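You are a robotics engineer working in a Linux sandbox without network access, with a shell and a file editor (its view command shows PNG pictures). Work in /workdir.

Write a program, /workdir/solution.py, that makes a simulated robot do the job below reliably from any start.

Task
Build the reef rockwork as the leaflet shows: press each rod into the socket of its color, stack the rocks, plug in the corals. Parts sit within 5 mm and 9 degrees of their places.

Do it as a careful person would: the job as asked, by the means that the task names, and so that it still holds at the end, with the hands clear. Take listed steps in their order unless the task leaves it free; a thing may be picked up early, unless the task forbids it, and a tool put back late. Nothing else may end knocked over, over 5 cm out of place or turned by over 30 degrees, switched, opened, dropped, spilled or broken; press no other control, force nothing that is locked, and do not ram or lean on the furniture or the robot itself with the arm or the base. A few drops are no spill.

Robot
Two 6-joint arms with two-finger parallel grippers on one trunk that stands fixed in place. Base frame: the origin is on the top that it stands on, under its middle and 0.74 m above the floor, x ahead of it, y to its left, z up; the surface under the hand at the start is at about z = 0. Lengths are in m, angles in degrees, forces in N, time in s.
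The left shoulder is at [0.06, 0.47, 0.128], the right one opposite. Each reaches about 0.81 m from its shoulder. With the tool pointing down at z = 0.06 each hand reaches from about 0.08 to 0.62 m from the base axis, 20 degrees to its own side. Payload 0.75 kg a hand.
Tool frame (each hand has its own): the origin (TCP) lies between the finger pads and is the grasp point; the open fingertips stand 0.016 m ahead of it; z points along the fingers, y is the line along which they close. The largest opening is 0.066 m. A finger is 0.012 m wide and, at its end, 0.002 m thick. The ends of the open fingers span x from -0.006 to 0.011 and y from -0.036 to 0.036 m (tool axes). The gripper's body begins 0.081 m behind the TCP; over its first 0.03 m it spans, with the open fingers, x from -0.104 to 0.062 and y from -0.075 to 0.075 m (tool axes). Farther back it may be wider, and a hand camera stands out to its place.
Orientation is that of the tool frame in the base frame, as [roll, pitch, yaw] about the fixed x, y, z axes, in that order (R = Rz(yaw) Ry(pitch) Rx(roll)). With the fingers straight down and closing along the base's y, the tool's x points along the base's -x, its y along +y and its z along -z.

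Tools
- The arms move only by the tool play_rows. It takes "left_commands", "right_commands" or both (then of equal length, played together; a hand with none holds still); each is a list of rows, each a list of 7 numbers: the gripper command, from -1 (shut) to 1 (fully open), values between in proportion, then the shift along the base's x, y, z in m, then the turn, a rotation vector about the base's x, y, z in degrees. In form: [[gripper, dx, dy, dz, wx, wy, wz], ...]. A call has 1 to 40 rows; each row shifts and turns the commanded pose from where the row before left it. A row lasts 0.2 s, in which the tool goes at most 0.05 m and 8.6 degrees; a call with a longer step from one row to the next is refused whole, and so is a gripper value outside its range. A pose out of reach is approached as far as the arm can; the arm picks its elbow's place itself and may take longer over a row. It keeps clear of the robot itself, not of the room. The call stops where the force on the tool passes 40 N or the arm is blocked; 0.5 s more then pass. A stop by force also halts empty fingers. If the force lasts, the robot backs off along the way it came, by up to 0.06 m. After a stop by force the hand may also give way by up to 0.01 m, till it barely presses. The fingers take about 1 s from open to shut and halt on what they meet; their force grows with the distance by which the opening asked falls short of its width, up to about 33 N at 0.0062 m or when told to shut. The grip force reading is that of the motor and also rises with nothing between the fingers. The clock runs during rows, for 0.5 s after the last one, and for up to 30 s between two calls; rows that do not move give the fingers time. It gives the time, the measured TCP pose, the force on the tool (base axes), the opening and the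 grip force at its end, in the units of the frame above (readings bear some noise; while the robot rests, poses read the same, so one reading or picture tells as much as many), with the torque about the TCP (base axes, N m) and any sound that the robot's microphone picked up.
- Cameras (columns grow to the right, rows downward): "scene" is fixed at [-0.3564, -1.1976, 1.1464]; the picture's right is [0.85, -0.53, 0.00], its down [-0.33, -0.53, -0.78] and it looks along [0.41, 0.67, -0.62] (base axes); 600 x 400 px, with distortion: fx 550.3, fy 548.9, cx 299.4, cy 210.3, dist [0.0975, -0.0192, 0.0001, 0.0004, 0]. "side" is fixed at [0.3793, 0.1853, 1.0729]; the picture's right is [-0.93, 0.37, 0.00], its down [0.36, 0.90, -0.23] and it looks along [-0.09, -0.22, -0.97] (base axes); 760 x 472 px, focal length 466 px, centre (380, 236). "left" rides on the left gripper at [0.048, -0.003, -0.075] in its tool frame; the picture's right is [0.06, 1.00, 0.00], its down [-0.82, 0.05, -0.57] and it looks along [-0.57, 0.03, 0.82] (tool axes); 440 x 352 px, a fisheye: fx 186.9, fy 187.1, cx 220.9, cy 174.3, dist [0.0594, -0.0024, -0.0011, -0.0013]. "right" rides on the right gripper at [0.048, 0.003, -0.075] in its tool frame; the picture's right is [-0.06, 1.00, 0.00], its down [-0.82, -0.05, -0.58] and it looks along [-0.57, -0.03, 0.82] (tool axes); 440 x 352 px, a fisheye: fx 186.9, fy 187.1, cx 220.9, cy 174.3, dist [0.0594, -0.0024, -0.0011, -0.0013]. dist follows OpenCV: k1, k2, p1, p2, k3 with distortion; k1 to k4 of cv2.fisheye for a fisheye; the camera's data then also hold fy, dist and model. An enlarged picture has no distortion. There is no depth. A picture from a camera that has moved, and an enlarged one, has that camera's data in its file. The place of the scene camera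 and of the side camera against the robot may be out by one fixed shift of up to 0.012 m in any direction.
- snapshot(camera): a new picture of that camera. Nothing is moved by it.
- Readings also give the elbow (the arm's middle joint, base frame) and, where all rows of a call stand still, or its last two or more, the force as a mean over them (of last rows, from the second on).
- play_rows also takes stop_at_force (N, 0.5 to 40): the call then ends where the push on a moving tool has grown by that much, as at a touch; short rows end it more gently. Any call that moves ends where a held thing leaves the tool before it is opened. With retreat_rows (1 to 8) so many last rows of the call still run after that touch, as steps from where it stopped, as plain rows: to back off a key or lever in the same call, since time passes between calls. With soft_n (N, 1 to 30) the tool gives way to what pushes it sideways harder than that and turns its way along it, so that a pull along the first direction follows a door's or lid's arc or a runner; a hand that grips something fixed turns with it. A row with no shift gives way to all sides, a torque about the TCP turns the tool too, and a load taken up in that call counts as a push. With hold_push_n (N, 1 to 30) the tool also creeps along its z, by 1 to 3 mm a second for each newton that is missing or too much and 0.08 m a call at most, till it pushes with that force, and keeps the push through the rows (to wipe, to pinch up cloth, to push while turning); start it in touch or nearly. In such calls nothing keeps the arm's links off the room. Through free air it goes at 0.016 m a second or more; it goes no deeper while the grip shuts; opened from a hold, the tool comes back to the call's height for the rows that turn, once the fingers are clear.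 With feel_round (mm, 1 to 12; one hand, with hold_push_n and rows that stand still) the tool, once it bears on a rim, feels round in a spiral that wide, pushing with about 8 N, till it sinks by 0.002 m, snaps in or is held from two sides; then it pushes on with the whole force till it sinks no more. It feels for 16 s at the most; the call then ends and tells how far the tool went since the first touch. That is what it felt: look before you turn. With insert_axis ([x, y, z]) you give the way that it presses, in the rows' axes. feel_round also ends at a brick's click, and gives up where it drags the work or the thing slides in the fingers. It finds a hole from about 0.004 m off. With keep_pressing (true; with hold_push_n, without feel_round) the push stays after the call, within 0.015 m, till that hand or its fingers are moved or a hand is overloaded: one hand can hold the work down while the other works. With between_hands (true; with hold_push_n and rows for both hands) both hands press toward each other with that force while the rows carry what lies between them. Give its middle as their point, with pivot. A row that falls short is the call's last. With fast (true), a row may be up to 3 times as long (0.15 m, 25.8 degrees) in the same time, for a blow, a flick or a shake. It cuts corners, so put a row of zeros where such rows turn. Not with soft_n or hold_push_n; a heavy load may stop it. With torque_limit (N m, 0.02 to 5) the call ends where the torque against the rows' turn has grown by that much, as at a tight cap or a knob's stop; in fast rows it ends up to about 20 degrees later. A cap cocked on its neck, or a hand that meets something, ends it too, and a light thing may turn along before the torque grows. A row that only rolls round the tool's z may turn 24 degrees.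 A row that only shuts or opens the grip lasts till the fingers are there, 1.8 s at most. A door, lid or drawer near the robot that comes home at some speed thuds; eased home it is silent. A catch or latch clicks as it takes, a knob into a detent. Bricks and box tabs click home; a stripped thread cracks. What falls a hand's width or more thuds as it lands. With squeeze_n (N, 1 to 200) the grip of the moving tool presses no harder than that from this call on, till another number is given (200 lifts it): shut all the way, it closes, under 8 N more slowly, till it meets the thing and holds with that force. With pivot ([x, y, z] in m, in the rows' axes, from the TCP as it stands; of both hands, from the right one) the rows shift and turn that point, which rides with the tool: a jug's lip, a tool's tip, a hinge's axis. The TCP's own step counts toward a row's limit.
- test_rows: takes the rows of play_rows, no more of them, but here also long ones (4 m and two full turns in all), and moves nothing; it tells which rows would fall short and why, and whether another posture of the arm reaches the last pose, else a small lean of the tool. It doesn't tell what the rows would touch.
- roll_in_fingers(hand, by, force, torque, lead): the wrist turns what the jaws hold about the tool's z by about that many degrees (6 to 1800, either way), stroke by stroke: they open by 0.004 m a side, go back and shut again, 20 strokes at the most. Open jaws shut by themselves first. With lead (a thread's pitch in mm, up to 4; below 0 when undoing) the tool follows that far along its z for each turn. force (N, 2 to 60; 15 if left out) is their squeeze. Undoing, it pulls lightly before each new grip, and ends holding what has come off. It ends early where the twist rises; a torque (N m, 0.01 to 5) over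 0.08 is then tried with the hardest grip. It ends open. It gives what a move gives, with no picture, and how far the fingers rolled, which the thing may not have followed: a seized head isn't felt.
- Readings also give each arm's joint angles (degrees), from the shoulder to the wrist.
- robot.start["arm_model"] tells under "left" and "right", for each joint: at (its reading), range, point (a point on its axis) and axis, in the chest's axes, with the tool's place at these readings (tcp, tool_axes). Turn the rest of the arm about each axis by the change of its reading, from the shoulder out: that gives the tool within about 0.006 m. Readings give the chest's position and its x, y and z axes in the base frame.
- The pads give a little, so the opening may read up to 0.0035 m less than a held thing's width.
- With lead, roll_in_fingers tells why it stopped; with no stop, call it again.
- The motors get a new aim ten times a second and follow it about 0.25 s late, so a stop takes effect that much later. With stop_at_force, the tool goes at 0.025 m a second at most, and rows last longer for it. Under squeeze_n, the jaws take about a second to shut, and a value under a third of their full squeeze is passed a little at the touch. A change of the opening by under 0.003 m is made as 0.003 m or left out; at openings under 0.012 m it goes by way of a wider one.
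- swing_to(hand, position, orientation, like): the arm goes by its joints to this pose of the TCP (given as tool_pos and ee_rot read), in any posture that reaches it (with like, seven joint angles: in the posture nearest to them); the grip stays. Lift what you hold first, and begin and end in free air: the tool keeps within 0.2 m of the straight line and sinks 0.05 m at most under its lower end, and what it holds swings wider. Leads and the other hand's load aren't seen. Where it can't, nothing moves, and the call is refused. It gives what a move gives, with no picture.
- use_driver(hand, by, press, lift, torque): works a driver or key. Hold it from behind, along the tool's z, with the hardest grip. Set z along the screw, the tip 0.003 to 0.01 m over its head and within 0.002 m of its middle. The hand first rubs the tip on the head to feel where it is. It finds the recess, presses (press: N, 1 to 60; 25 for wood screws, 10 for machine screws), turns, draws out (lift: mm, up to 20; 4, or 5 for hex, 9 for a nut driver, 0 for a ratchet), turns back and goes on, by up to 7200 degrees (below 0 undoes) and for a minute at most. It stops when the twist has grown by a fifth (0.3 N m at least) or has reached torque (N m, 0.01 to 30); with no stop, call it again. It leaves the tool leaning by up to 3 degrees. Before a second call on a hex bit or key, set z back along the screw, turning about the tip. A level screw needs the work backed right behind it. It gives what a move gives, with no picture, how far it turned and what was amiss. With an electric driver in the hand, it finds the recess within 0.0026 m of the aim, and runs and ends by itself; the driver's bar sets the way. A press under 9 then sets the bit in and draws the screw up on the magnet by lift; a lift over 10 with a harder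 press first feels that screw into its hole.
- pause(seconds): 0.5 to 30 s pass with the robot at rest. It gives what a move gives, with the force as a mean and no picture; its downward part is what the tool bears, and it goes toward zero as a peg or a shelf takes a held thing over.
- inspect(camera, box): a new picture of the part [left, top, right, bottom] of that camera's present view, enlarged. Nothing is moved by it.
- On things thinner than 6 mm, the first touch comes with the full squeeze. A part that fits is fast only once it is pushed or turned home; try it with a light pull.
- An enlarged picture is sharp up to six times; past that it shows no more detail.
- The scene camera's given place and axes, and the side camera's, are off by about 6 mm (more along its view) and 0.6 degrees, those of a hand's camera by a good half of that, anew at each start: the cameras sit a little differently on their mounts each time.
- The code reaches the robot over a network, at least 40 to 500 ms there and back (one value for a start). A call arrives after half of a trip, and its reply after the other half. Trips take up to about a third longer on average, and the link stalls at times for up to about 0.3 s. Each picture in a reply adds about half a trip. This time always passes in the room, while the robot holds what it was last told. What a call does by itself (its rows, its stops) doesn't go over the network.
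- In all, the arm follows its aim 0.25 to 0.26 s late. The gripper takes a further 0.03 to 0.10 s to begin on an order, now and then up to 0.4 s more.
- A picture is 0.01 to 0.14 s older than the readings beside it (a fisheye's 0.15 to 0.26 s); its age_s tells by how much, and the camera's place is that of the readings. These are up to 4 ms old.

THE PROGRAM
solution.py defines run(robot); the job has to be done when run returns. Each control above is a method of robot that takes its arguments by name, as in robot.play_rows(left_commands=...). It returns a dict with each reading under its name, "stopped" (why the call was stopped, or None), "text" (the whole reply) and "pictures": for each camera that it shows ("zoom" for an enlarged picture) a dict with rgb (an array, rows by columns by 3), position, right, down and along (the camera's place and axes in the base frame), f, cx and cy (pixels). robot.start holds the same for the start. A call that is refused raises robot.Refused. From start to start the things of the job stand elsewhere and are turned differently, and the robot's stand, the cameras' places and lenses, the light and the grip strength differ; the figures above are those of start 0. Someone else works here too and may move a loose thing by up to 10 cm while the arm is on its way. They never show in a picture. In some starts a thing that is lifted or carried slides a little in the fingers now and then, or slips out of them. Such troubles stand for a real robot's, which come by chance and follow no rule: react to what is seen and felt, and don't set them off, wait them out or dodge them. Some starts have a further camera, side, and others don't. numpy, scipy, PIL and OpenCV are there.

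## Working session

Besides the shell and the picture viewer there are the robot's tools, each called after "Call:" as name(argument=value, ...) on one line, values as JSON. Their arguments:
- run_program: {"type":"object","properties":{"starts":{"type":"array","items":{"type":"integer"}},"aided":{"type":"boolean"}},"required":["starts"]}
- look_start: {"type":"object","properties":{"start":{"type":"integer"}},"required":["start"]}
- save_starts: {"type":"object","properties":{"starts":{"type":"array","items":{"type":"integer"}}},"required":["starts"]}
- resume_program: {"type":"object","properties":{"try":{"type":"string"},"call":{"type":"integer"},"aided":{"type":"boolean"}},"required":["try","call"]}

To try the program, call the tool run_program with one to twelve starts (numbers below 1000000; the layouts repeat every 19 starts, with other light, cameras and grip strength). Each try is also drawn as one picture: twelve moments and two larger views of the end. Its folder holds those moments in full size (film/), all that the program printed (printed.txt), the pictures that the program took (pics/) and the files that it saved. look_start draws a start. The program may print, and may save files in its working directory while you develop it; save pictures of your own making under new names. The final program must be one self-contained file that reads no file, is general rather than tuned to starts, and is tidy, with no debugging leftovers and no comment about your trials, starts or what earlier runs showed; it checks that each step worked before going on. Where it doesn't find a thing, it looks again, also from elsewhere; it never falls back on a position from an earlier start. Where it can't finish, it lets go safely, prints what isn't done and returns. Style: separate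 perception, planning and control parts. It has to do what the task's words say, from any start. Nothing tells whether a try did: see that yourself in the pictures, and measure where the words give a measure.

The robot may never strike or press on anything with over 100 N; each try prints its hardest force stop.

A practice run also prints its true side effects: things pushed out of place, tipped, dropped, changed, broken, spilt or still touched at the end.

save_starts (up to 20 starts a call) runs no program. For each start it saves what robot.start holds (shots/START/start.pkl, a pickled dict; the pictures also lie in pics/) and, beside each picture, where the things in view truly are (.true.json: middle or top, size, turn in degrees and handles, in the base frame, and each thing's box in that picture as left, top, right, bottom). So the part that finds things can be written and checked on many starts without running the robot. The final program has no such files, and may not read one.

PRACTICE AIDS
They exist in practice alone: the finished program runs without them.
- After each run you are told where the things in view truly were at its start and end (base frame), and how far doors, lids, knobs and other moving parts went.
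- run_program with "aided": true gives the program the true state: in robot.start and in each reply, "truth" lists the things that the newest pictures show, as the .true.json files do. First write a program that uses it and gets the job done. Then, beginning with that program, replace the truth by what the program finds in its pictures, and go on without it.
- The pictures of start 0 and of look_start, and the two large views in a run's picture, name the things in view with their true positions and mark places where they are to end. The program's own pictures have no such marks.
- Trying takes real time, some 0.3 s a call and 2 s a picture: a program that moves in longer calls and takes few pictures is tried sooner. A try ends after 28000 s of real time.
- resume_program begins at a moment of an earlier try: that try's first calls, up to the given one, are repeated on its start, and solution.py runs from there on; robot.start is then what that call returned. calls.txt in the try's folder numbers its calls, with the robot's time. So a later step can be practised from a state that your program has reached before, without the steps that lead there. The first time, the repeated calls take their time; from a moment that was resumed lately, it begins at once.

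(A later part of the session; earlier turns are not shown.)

```bash
cd /workdir && cat dev/src/80_job.py
```

```text
# =============================================================================
# Control: the job
# =============================================================================

ENTERED = 0.005  # a part that has gone in so far stays there
SEARCH = ((0.0, 0.0), (0.0022, 0.0), (-0.0022, 0.0), (0.0, 0.002), (0.0, -0.002))  # along and across the camera's view
ATTEMPTS = 12


class Builder:
    """Puts in the parts one after the other, and checks each with the hand cameras."""

    def __init__(self, robot):
        self.robot = robot
        self.scene = Scene()
        self.crew = Crew(robot, self.scene)
        self.planner = Planner(self.scene, self.crew.models, self.crew.accepts)
        self.carry = None  # the one under way
        self.failures = (Trouble, robot.Refused)
        self.undone = list(self.scene.parts)

    def build(self):
        self.crew.prepare()
        for _ in range(2):
            while self.undone:
                self.install(self.undone[0])
                self.undone.pop(0)
            self.review()
            if not self.undone:
                break

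    def install(self, part):
        for attempt in range(1, ATTEMPTS + 1):
            try:
                if self.advance(part):
                    return
            except self.failures as trouble:
                print(f"{part.name}: {trouble}")
                part.placed = False
                if self.carry is not None:
                    self.planner.shun(self.carry)
                self.recover(let_go=attempt % 3 == 0)
        raise Trouble(f"the {part.name} could not be put in")

    def advance(self, part):
        """Does the next thing that a part needs; tells whether it now sits in its place."""
        for arm in self.crew.arms.values():
            if arm.load is part:
                return self.deliver(arm)
        self.carry = None
        side = None if part.placed else self.inspect(part)
        if part.placed and isinstance(part, Rock) and self.scene.seated(part):
            return True
        carry = self.planner.press(part) if part.placed and isinstance(part, Rod) else self.planner.carry(part, side)
        if carry is None:
            raise Trouble("no arm can take it")
        arm, self.carry = self.crew.take_turn(carry.side), carry
        if part.placed:
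            return self.press(arm, part, carry) if isinstance(part, Rod) else self.reseat(arm, part, carry)
        self.pick(arm, part, carry)
        if carry.final:
            return self.deliver(arm)
        self.set_down(arm, carry.target)
        return False

    def inspect(self, part):
        """Takes a close look at a part and at what is near it; tells which arm did."""
        if part.frame is None:
            self.crew.find_missing(self.crew.survey(vary=1.0))
        if part.frame is None:
            raise Trouble("not found")
        carry = self.planner.carry(part)
        if carry is None:
            arm, near = self.crew.take_turn("left" if part.frame[1, 3] > 0 else "right"), None
        else:
            arm = self.crew.take_turn(carry.side)
            near = arm.model.solve(shifted(carry.source @ carry.grasp, 0.08 * UP))
        arm.set_fingers(FULL_GAP)
        views = self.crew.look_round(arm, outline_points(part), [part], near, above=LOOSE_TOP + 0.01)
        fit = self.scene.engaged(part) and fit_placed(part, views, self.scene, part.frame)
        if fit:
            part.frame = fit.frame
        elif not track(part, views, self.scene):
            part.frame = None
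            raise Trouble("it is not where it was")
        track_neighbours(part, views, self.scene)
        part.placed = self.scene.engaged(part)
        return arm.side

    def grasp(self, arm, part, carry):
        """Closes the fingers on a part, after a last look from straight above it."""
        rise = approach_height(part, carry.source, carry.grasp)
        arm.set_fingers(part.opening)
        self.crew.travel(arm, arm.model.solve(shifted(carry.source @ carry.grasp, rise * UP)))
        view = self.crew.look(arm, apply(carry.source, part.cloud), 15)
        fit = fit_close(part, view, self.scene, carry.source)
        if not convincing(fit):
            raise Trouble("it has moved")
        part.frame = nearest(part.equivalents(fit.frame), carry.source)
        tool = part.frame @ carry.grasp
        arm.settle(shifted(tool, rise * UP), PAD, within=0.0012)
        miss = arm.descend(tool, PAD)
        if miss[2] > 0.004 or norm(miss[:2]) > 0.007:
            raise Trouble("the fingers met something")
        arm.set_fingers(0.0)
        if not part.grip[0] < arm.gap < part.grip[1]:
            raise Trouble("the fingers missed it")
        arm.held = arm.grasped = inverse(arm.tool) @ part.frame
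        arm.held[1, 3] -= span_between_fingers(apply(arm.held, part.surface)).mean() if isinstance(part, Rock) else arm.held[1, 3]
        arm.load, arm.target = part, carry.target
        part.frame, part.placed = None, False
        return rise

    def pick(self, arm, part, carry):
        rise = self.grasp(arm, part, carry)
        self.lift(arm, max(rise, 0.045))
        self.measure_load(arm)

    def lift(self, arm, height, way=UP):
        """Goes straight up, as far as the arm can."""
        for share in (1.0, 0.75, 0.5, 0.25):
            target = shifted(arm.aimed, share * height * way)
            if arm.model.slack(arm.model.solve(target)) > -rad(2.5):
                return arm.line(target, step=0.012, free=False)

    def measure_load(self, arm):
        """Looks where the part sits in the fingers."""
        view = self.crew.look_at_load(arm)
        if arm.gap < arm.load.grip[0]:
            raise Trouble("it slipped out of the fingers")
        fit, slid = fit_held(arm.load, view, arm.grasped)
        arm.held = inverse(view.tool) @ fit.frame
        arm.grasped = arm.held if slid else arm.grasped

    def deliver(self, arm):
        """Brings the held part to its place and lets go; tells whether it sits there."""
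        part = arm.load
        for _ in range(2):
            self.sight_supports(arm, self.hover_pose(arm))
            self.crew.travel(arm, arm.model.solve(self.hover_pose(arm)))
            if not plate_has_moved(self.crew.look(arm), self.scene):
                break
        for offset in SEARCH:
            self.measure_load(arm)
            view = heading_of(apply(arm.tool, PAD) - arm.model.camera(arm.motors)[:3, 3])
            goal = shifted(self.seat_pose(arm), about(2, view) @ (*offset, 0.0))
            arm.settle(shifted(goal @ inverse(arm.held), (part.depth + 0.004) * UP), arm.held[:3, 3])
            home = self.insert(arm, goal)
            height = 0.0 if arm.snapped else max(arm.load_frame[2, 3] - goal[2, 3], 0.0)
            if height < part.depth - ENTERED or not self.draw_out(arm, max(part.depth + 0.005 - height, 0.009)):
                self.release(arm, shifted(goal, height * UP), placed=True)
                return self.check(arm, part) and home
        raise Trouble("it does not go in")

    def seat_pose(self, arm):
        """The held part's goal, turned as planned if the part's turn is free."""
        goal = nearest(arm.load.equivalents(self.scene.goal(arm.load)), arm.target)
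        if arm.model.slack(arm.model.solve(goal @ inverse(arm.held))) < 0:
            goals, merit = self.planner.at_seat(arm.side, arm.load, inverse(arm.held)[None])
            if not np.isfinite(merit[0]):
                self.put_aside(arm)
                raise Trouble("its place is out of reach with this grip")
            goal = arm.target = goals[0]
        return goal

    def hover_pose(self, arm):
        return shifted(self.seat_pose(arm) @ inverse(arm.held), (arm.load.depth + CLEAR_ABOVE) * UP)

    def sight_supports(self, arm, hover):
        """Measures what the held part is to go into or onto; follows the plate if that has been moved."""
        scene, part, near = self.scene, arm.load, arm.model.solve(hover)
        for attempt in range(3):
            points = np.vstack([entry + lathe((0.013, 0.0), (0.005, -0.012), count=4) for entry in scene.entries(part)])
            self.crew.take_turn(arm.side)
            views = self.crew.look_round(arm, points, part.supports, near, above=scene.top() + 0.012, margin=16)
            if fit_supports(part, views, scene):
                return
            track(scene.plate, self.crew.survey(vary=min(attempt, 1)), scene)
        raise Trouble("its place was not found")

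    def insert(self, arm, goal):
        """Lowers the held part toward its goal; tells whether it was pressed home."""
        part = arm.load
        home = arm.bear_down(goal @ inverse(arm.held), arm.held[:3, 3], part.forces, part.depth - part.lead_in, part.stride)
        if not home or arm.gap < part.grip[0]:
            self.measure_load(arm)
        return home

    def draw_out(self, arm, rise):
        """Lifts a part that has not gone in, and tells whether it came free; one that sticks is put back."""
        part, stalled = arm.load, arm.aimed
        self.lift(arm, rise)
        rock = part.supports[0]
        stuck = isinstance(part, Coral) and has_risen(rock, self.crew.look(arm, outline_points(rock)), self.scene, rise)
        if stuck:
            arm.line(stalled, step=0.005, free=False)
        return not stuck

    def set_down(self, arm, frame):
        """Puts the held part on the table."""
        self.crew.travel(arm, arm.model.solve(shifted(frame @ inverse(arm.held), 0.05 * UP)))
        self.measure_load(arm)
        arm.line(shifted(frame @ inverse(arm.held), 0.012 * UP), step=0.012)
        self.lower_and_release(arm, frame)

    def lower_and_release(self, arm, frame):
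        arm.bear_down(shifted(frame @ inverse(arm.held), -0.004 * UP), arm.held[:3, 3], TOUCH)
        frame = arm.load_frame
        if arm.load.topples(frame):
            arm.line(rolled(arm.load, frame, inverse(arm.held)), step=0.004, free=False)
        self.release(arm, frame, placed=False)

    def put_aside(self, arm):
        """Puts the held part on the table nearby or, failing that, on whatever is under it."""
        for postures in (arm.load.steady_postures(), arm.load.postures()):
            stop = self.planner.nearest_stop(arm.side, arm.load, inverse(arm.held)[None], arm.tool[:3, 3], postures)
            if stop is not None:
                return self.set_down(arm, stop)
        self.lower_and_release(arm, shifted(arm.load_frame, -apply(arm.load_frame, arm.load.cloud)[:, 2].min() * UP))

    def release(self, arm, frame, placed):
        part, arm.load = arm.load, None
        part.frame, part.placed = part.settled(frame), placed
        arm.set_fingers(part.opening)
        if part.topples(frame):
            self.lift(arm, BACK_OUT, -arm.aimed[:3, 2])
        self.lift(arm, approach_height(part, frame, inverse(arm.held)) + 0.01)

    def check(self, arm, part):
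        """Looks whether a part that has just been put in sits in its place."""
        scene = self.scene
        views = self.crew.look_round(arm, outline_points(part), [part], margin=25, slope=45)
        part.placed = False
        fit = fit_placed(part, views, scene, part.frame)
        if fit is None:
            raise Trouble("it is not where it was put")
        part.frame = fit.frame
        if not scene.seated(part):
            fit_plate(part.middle, views, scene)
        part.placed = scene.engaged(part)
        if scene.seated(part) and isinstance(part, Rod):
            part.frame = scene.goal(part)
        return scene.seated(part)

    def reseat(self, arm, part, carry):
        """Takes a part that is in or on its supports again, and brings it home."""
        self.grasp(arm, part, carry)
        goal = self.seat_pose(arm)
        if isinstance(part, Rock):
            height = arm.load_frame[2, 3] - goal[2, 3]
            arm.line(shifted(goal @ inverse(arm.held), (height + 0.004) * UP), free=False)
        home = self.insert(arm, goal)
        self.release(arm, shifted(goal, max(arm.load_frame[2, 3] - goal[2, 3], 0.0) * UP), placed=True)
        return self.check(arm, part) and home

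    def press(self, arm, rod, carry):
        """Presses a rod home by its top, with the shut fingers."""
        top, tool = apply(inverse(carry.grasp), UP * rod.height), carry.source @ carry.grasp
        arm.set_fingers(0.0)
        self.crew.travel(arm, arm.model.solve(shifted(tool, 0.025 * UP)))
        arm.settle(shifted(tool, 0.005 * UP), top, within=0.0008, tries=5)
        home = arm.bear_down(shifted(tool, (rod.seat[2, 3] - rod.frame[2, 3]) * UP), top, rod.forces)
        self.lift(arm, 0.04)
        arm.set_fingers(rod.opening)
        rod.frame = self.scene.goal(rod)
        return self.check(arm, rod) and home

    def review(self):
        """Looks at the corals once more: they are only in their places if all that is under them is."""
        scene = self.scene
        corals = [part for part in scene.parts if isinstance(part, Coral)]
        arm = min(self.crew.arms.values(), key=lambda each: norm(each.tool[:3, 3] - scene.plate.middle))
        points = np.vstack([outline_points(coral) for coral in corals])
        views = self.crew.look_round(arm, points, corals, above=scene.top() + 0.02, margin=12)
        for coral in corals:
            fit = fit_built(coral, views, scene, coral.frame, 0.001)
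            if fit.seen > 0.5 and not convincing(fit, 0.35):
                coral.placed = False
                self.undone.append(coral)

    def recover(self, let_go):
        """Brings the hands clear of the work, with nothing in them if `let_go` says so."""
        for arm in self.crew.arms.values():
            try:
                arm.wait()
                if arm.load is not None and arm.gap < arm.load.grip[0]:
                    arm.load = None
                if arm.load is None and arm.opening == 0.0:
                    arm.set_fingers(min(max(arm.gap + 0.02, 0.036), FULL_GAP))
                arm.aimed = arm.tool
                if arm.tool[2, 3] < 0.2:
                    self.lift(arm, 0.05)
                if arm.load is not None and let_go:
                    self.put_aside(arm)
            except self.failures as trouble:
                print(f"{arm.side} arm: {trouble}")

    def withdraw(self):
        for arm in sorted(self.crew.arms.values(), key=lambda each: each.tool[2, 3]):
            try:
                self.crew.rest(arm)
            except self.failures as trouble:
                print(f"{arm.side} arm: {trouble}")


def run(robot):
    builder = Builder(robot)
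    try:
        builder.build()
    except builder.failures as trouble:
        print(f"Stopped: {trouble}")
        builder.recover(let_go=True)
    builder.withdraw()
    names = ", ".join(part.name for part in builder.undone)
    print(f"Not done: {names}." if names else "The rockwork is built.")
```

```bash
cd /workdir && cat dev/src/70_arm.py dev/src/75_crew.py
```

```text
# =============================================================================
# Control: one arm
# =============================================================================

STIFFNESS = np.array([240.0, 240.0, 215.0, 65.0, 65.0, 65.0])  # of the joints, in N m per radian
TOUCH = (5.0, 5.0)
PICTURE_AGE = 0.4  # a picture lags the readings by less than this


class Trouble(Exception):
    """A step did not go as planned."""


class Arm:
    """Moves one arm in the calibrated frame and makes up for its joints' friction."""

    def __init__(self, robot, side):
        self.robot, self.side = robot, side
        self.model = ArmModel(robot.start, side)
        self.opening = FULL_GAP
        self.load = None  # the part in the fingers
        self.grasped = self.held = None  # its pose in the tool frame: as it was taken, and as last seen
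        self.target = None  # the frame to which it is being carried
        self.snapped = False  # whether a snap has been heard since the fingers last moved
        self.command = tool_of(robot.start, side)
        self.sag = np.zeros(6)  # command minus reading, without the friction's share
        self._read(robot.start)
        self.sense = np.zeros(6)  # the way each joint last turned, and where it then was
        self.mark = self.motors
        self.aimed = self.tool

    def _read(self, reply):
        self.reply = reply
        self.motors = self.model.given.solve(tool_of(reply, self.side))
        self.gap = reply[self.side + "_finger_gap"]
        self.pressing = reply[self.side + "_ft_force"][2]
        self.snapped |= "snap" in str(reply.get("heard"))

    @property
    def joints(self):
        return self.motors + self.model.offsets

    @property
    def tool(self):
        return self.model.forward(self.joints)

    @property
    def load_frame(self):
        return self.tool @ self.held

    @property
    def friction(self):
        """By how much each joint trails its command."""
        stretch = norm(self.model.links(self.motors)[1][:2] - self.model.shoulder[:2])
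        return rad([0.27, 0.2 + 0.7 * stretch, 0.41, 0.12, 0.1, 0.22])

    def _rows(self, commands, opening):
        """The rows that lead through commanded poses."""
        grip = float(np.clip(2 * opening / FULL_GAP - 1, -1.0, 1.0))
        steps = [difference(before, after) for before, after in zip([self.command, *commands], commands)]
        return {self.side + "_commands": [[grip, *step[:3].tolist(), *np.degrees(step[3:]).tolist()] for step in steps]}

    def _play(self, commands, still):
        """Sends commanded poses; tells why the robot stopped, if it did."""
        commands = list(commands) + [commands[-1]] * still
        for first in range(0, len(commands), 40):
            batch = commands[first:first + 40]
            self._read(self.robot.play_rows(**self._rows(batch, self.opening)))
            self.command = batch[-1]
            if self.reply["stopped"]:
                self.command = tool_of(self.reply, self.side)
                return self.reply["stopped"]
            if "out of reach" in self.reply["text"]:
                self.command = self.model.given.forward(self.motors + self.sag + self.sense * self.friction)
                return "out of reach"
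        return None

    def _aim(self, aims, step):
        """Commands joint vectors, with as many rows between them as keep the steps short."""
        given = self.model.given
        rows = [given.solve(self.command)]
        for aim in np.clip(aims, given.stops[0] + rad(0.7), given.stops[1] - rad(0.7)):
            for count in itertools.count(1):
                piece = np.linspace(rows[-1], aim, count + 1)
                tools = given.forward(piece)
                steps = np.array([difference(a, b) for a, b in zip(tools, tools[1:])])
                if norm(steps[:, :3]).max() <= step and norm(steps[:, 3:]).max() <= rad(7.5):
                    break
            rows += list(piece[1:])
        return self._play(given.forward(np.array(rows[1:])), 1)

    def accepts(self, q, opening):
        """Whether the robot would take the arm straight down to a posture, and a little farther toward its base."""
        given, inward = self.model.given, -np.array([np.cos(q[0]), np.sin(q[0]), 0.0])
        tools = shifted(np.tile(self.model.forward(q), (9, 1, 1)), 0.002 * inward + np.outer(np.linspace(0.06, -0.004, 9), UP))
        descent = self.model.solve(tools) - self.model.offsets + self.sag
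        way = np.linspace(given.solve(self.command), descent[0], 16)[1:-1]
        return "would fall short" not in self.robot.test_rows(**self._rows(given.forward(np.vstack([way, descent])), opening))["text"]

    def follow(self, route, step=0.03, free=True):
        """Passes through joint waypoints; `free` says that nothing is touched on the way."""
        friction, before, aims = self.friction, self.motors, []
        for waypoint in np.asarray(route) - self.model.offsets:
            moves = np.abs(waypoint - self.mark) > rad(0.15)
            self.sense = np.where(moves, np.sign(waypoint - self.mark), self.sense)
            self.mark = np.where(moves, waypoint, self.mark)
            aims.append(waypoint + self.sag + self.sense * friction)
        stopped = self._aim(aims, step)
        self.aimed = self.model.forward(route[-1])
        if free and stopped and (stopped != "out of reach" or norm(self.tool[:3, 3] - self.aimed[:3, 3]) > 0.015):
            raise Trouble(f"the {self.side} arm was stopped: {stopped}")
        if free and not stopped:
            self.sag += np.where(np.abs(self.motors - before) > rad(3), 0.8, 0.4) * (waypoint - self.motors)
        return stopped

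    def line(self, target, step=0.02, free=True):
        """Moves the tool straight to a pose."""
        whole = difference(self.aimed, target)
        count = int(max(norm(whole[:3]) / step, norm(whole[3:]) / rad(6))) + 1
        route = self.model.solve(np.array([nudged(self.aimed, whole * k / count) for k in range(1, count + 1)]))
        if np.abs(np.diff(np.vstack([self.joints, route]), axis=0)).max() > rad(45):
            raise Trouble(f"the {self.side} arm cannot go straight there")
        return self.follow(route, step + 0.012, free)

    def settle(self, target, point=np.zeros(3), within=0.001, tries=3):
        """Brings a point of the tool frame exactly over its place, ready to go straight down.

        The joints stick and slip, so each correction backs them off and brings them in again,
        the way they will turn on the way down.
        """
        goal = self.model.solve(target) - self.model.offsets
        down = np.linalg.solve(self.model.jacobian(goal), np.r_[-0.01 * UP, 0, 0, 0])
        self.line(target)
        for attempt in range(tries):
            miss = apply(self.tool, point) - apply(target, point)
            sense = np.where(np.abs(down) > rad(0.15), np.sign(down), self.sense)
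            if norm(miss * (1, 1, 0.5)) < within and np.all(sense == self.sense):
                break
            self.sense, self.mark = sense, goal
            aim, back = goal + self.sag + sense * self.friction, sense * (2 * self.friction + rad(0.5)) + 0.5 * down
            if self._aim([aim - share * back for share in (1.0, 1.0, 0.67, 0.33, 0.0)], 0.04):
                break
            self.sag += max(0.35, 0.7 - 0.1 * attempt) * (goal - self.motors)

    def descend(self, target, point):
        """Comes straight down until a point of the tool is at its place; tells by how much it misses that."""
        lead = 0.001
        for _ in range(4):
            stopped = self.line(shifted(target, lead * UP), step=0.01, free=False)
            miss = apply(self.tool, point) - apply(target, point)
            if stopped or abs(miss[2]) < 0.0012:
                break
            lead = max(lead - np.clip(miss[2], -0.003, 0.003), -0.005)
            if miss[2] < 0:
                self.line(shifted(target, (lead + 0.006) * UP), step=0.01, free=False)
        return apply(self.tool, point) - apply(target, point)

    def push(self, target, point, force):
        """Aims at a pose and adds what bends the soft joints into a downward force at a point of the tool."""
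        q = self.model.solve(target)
        wrench = np.r_[-force * UP, np.cross(target[:3, :3] @ point, -force * UP)]
        self.aimed, self.mark = target, q - self.model.offsets
        self.sense = np.clip((self.mark - self.motors) / rad(0.15), -1.0, 1.0)
        bend = self.model.jacobian(q).T @ wrench / STIFFNESS
        return self._aim([self.mark + self.sag + self.sense * self.friction + bend], 0.008)

    def bear_down(self, target, point, forces, firm=np.inf, stride=0.0):
        """Lowers a point of the tool to its place at the target, or a little past it, pressing harder where it sticks.

        Under the height `firm` it uses up to the second of the two forces, not the first, and long strides.
        Tells whether something snapped, or took the whole force near the target.
        """
        def height():
            return apply(self.tool, point)[2] - apply(target, point)[2]

        force, home, past = 0.0, False, 0.004
        while height() > -past and not self.snapped:
            before = height()
            lead = max(min(0.003, before + past + 0.001), min(before, stride) if before < firm and not force else 0.0)
            stopped = self.push(shifted(target, (before - lead) * UP), point, force)
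            limit, stuck = forces[int(height() < firm)], before - height() < 0.0008
            if stopped or stuck and (self.pressing >= limit or force > limit + 8):
                home = height() < 0.003
                break
            if before - height() > 0.003:
                force = max(force - 5.0, 0.0)
            elif stuck:
                force += np.clip(limit + 1 - self.pressing, 2.0, 5.0)
        self.push(self.tool, point, 0.0)
        return home or self.snapped

    def set_fingers(self, opening):
        """Opens or shuts the fingers and waits for them."""
        travel, self.opening, self.snapped = abs(opening - self.gap), opening, False
        if travel > 0.002:
            self._play([self.command], 1 + int(travel / 0.015))

    def wait(self):
        self._play([self.command], 4)

    def picture(self, points=None, margin=10.0):
        """The hand camera's whole picture, or an enlarged one of the region that holds the points."""
        time.sleep(PICTURE_AGE)
        if points is None:
            return self.robot.snapshot(camera=self.side)["pictures"][self.side]
        lens = self.model.lens
        pixels = np.clip(lens.project(apply(inverse(self.model.camera(self.motors)), points)), 0, lens.size)
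        half = np.clip(np.ptp(pixels, axis=0).max() / 2 + margin, 30, 150)
        middle = np.clip((pixels.min(axis=0) + pixels.max(axis=0)) / 2, half, lens.size - half)
        box = [int(value) for value in np.r_[middle - half, middle + half]]
        return self.robot.inspect(camera=self.side, box=box)["pictures"]["zoom"]
# =============================================================================
# Control: both arms in the scene, and their looks
# =============================================================================

UNSURVEYED = [Block(pose((0.3, 0.0, 0.0)), (1.0, 1.0, 0.115)), Block(pose((0.75, 0.0, 0.0)), (0.3, 1.0, 0.24))]


class Crew:
    """Moves the arms through free space, one at a time, and takes pictures with them."""

    def __init__(self, robot, scene):
        self.scene = scene
        self.arms = {side: Arm(robot, side) for side in ("left", "right")}
        self.models = [arm.model for arm in self.arms.values()]
        self.unknown = UNSURVEYED
        self.generator = np.random.default_rng(0)

    def other(self, arm):
        return next(each for each in self.arms.values() if each is not arm)

    def accepts(self, side, q, opening):
        return self.arms[side].accepts(q, opening)

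    def robot_blocks(self, arm):
        return trunk_blocks(self.models) + arm_blocks(self.other(arm).model, self.other(arm).joints)

    def space(self, arm, touched=()):
        load = None if arm.load is None else np.c_[apply(arm.held, arm.load.spheres[:, :3]), arm.load.spheres[:, 3]]
        return Space(arm.model, self.robot_blocks(arm) + self.unknown + self.scene.blocks(touched),
                     max(arm.gap, arm.opening), load, [block for thing in touched for block in thing.blocks()])

    def travel(self, arm, goal):
        route = self.space(arm).path(arm.joints, goal)
        if route is None:
            raise Trouble(f"the {arm.side} arm has no free way")
        arm.follow(route[1:], step=0.04)

    def rest(self, arm):
        posture = polar_posture(arm.model, *REST)
        if np.abs(arm.joints - posture).max() > rad(8):
            self.travel(arm, posture)

    def take_turn(self, side):
        """Gives the table to one arm."""
        self.rest(self.other(self.arms[side]))
        return self.arms[side]

    def look(self, arm, points=None, margin=10.0):
        load = None if arm.load is None else apply(arm.held, arm.load.cloud)
        return View(arm.picture(points, margin), arm.model, arm.gap, self.robot_blocks(arm), load)

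    def look_at_load(self, arm):
        return View(arm.picture(apply(arm.load_frame, arm.load.cloud), 25), arm.model, arm.gap)

    def look_round(self, arm, points, subject, near=None, above=0.0, margin=None, slope=55):
        """Views of points on the subject's things from different sides; enlarged ones if a margin is given."""
        load = None if arm.load is None else apply(arm.held, arm.load.cloud)
        postures = viewpoints(self.space(arm), points, self.scene.blocks(subject) + self.robot_blocks(arm),
                              arm.model.clear_pixels(arm.model.lens, arm.gap, load),
                              arm.joints if near is None else near, self.generator, above, rad(slope))
        if not len(postures):
            raise Trouble(f"the {arm.side} arm cannot get a view of the {subject[0].name}")
        views = []
        for posture in postures:
            self.travel(arm, posture)
            views.append(self.look(arm) if margin is None else self.look(arm, points, margin))
        return views

    def survey(self, vary=0.0):
        """Views of the whole table from high above; `vary` takes them from other places."""
        views = []
        for side in self.arms:
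            arm = self.take_turn(side)
            for stand in SURVEY:
                posture = polar_posture(arm.model, *(stand + vary * self.generator.uniform(-1, 1, 4) * (15, 0.04, 0, 8)))
                if arm.model.slack(posture) > 0 and self.space(arm).path(arm.joints, posture) is not None:
                    self.travel(arm, posture)
                    views.append(self.look(arm))
        return views

    def view_rings(self, arm, plate, postures):
        """Enlarged views of the plate's rings, and where this arm last saw the plate."""
        views = []
        for posture in postures:
            self.travel(arm, posture)
            views.append(self.look(arm, apply(plate, SOCKETS), 28))
            rings = find_rings(self.look(arm)) if find_rings(views[-1]) is None else None
            if rings is not None:
                plate = plate_through(rings)
                views[-1] = self.look(arm, rings, 20)
        return views, plate

    def prepare(self):
        """Calibrates both arms against the plate and finds where everything is."""
        for arm in self.arms.values():
            arm.set_fingers(FULL_GAP)
            self.rest(arm)
        for attempt in range(4):
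            views = self.survey(vary=min(attempt, 1))
            if self.calibrate(views):
                break
        else:
            raise Trouble("the plate's rings were not seen well enough")
        for attempt in range(3):
            self.find_missing(views)
            if attempt == 2 or len(self.scene.known()) == len(self.scene.things):
                break
            views = views + self.survey(vary=1.0)
        self.unknown = UNSURVEYED[1:] if self.scene.leaflet.frame is None else []

    def calibrate(self, survey):
        """Looks at the plate's rings from many postures; tells whether that has calibrated the arms."""
        for model in self.models:
            model.cast = colour_cast([view for view in survey if view.model is model])
        seen = [(view.model, rings) for view in survey for rings in [find_rings(view)] if rings is not None]
        if not seen:
            return False
        views = []
        for side in self.arms:
            arm = self.take_turn(side)
            plate = plate_through(np.median([rings for model, rings in seen if model is arm.model] or [seen[-1][1]], axis=0))
            found, plate = self.view_rings(arm, plate, calibration_postures(self.space(arm), plate, 10, self.generator))
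            views += found
        for view in views:
            rings = find_rings(view) if view.model is not arm.model else None
            if rings is not None:
                again = self.view_rings(self.take_turn(view.model.side), plate_through(rings), [view.motors + view.model.offsets])[0]
                self.scene.plate.frame = calibrate_on_views(self.models, views + again, survey, plate)
                break
        for arm in self.arms.values():
            if self.scene.plate.frame is None:
                arm.model.errors = np.zeros_like(arm.model.errors)
            arm.aimed = arm.tool
        return self.scene.plate.frame is not None

    def find_missing(self, views):
        for thing in self.scene.things:
            if thing.frame is None and all(thing is not arm.load for arm in self.arms.values()):
                fit = locate(thing, views, self.scene)
                in_place = self.scene.ready(thing) and fit_placed(thing, views, self.scene, self.scene.goal(thing))
                if in_place and (fit is None or in_place.agreement > fit.agreement - 0.1):
                    fit = in_place
                if fit is not None and fit.agreement > 0.3:
                    thing.frame = fit.frame
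```

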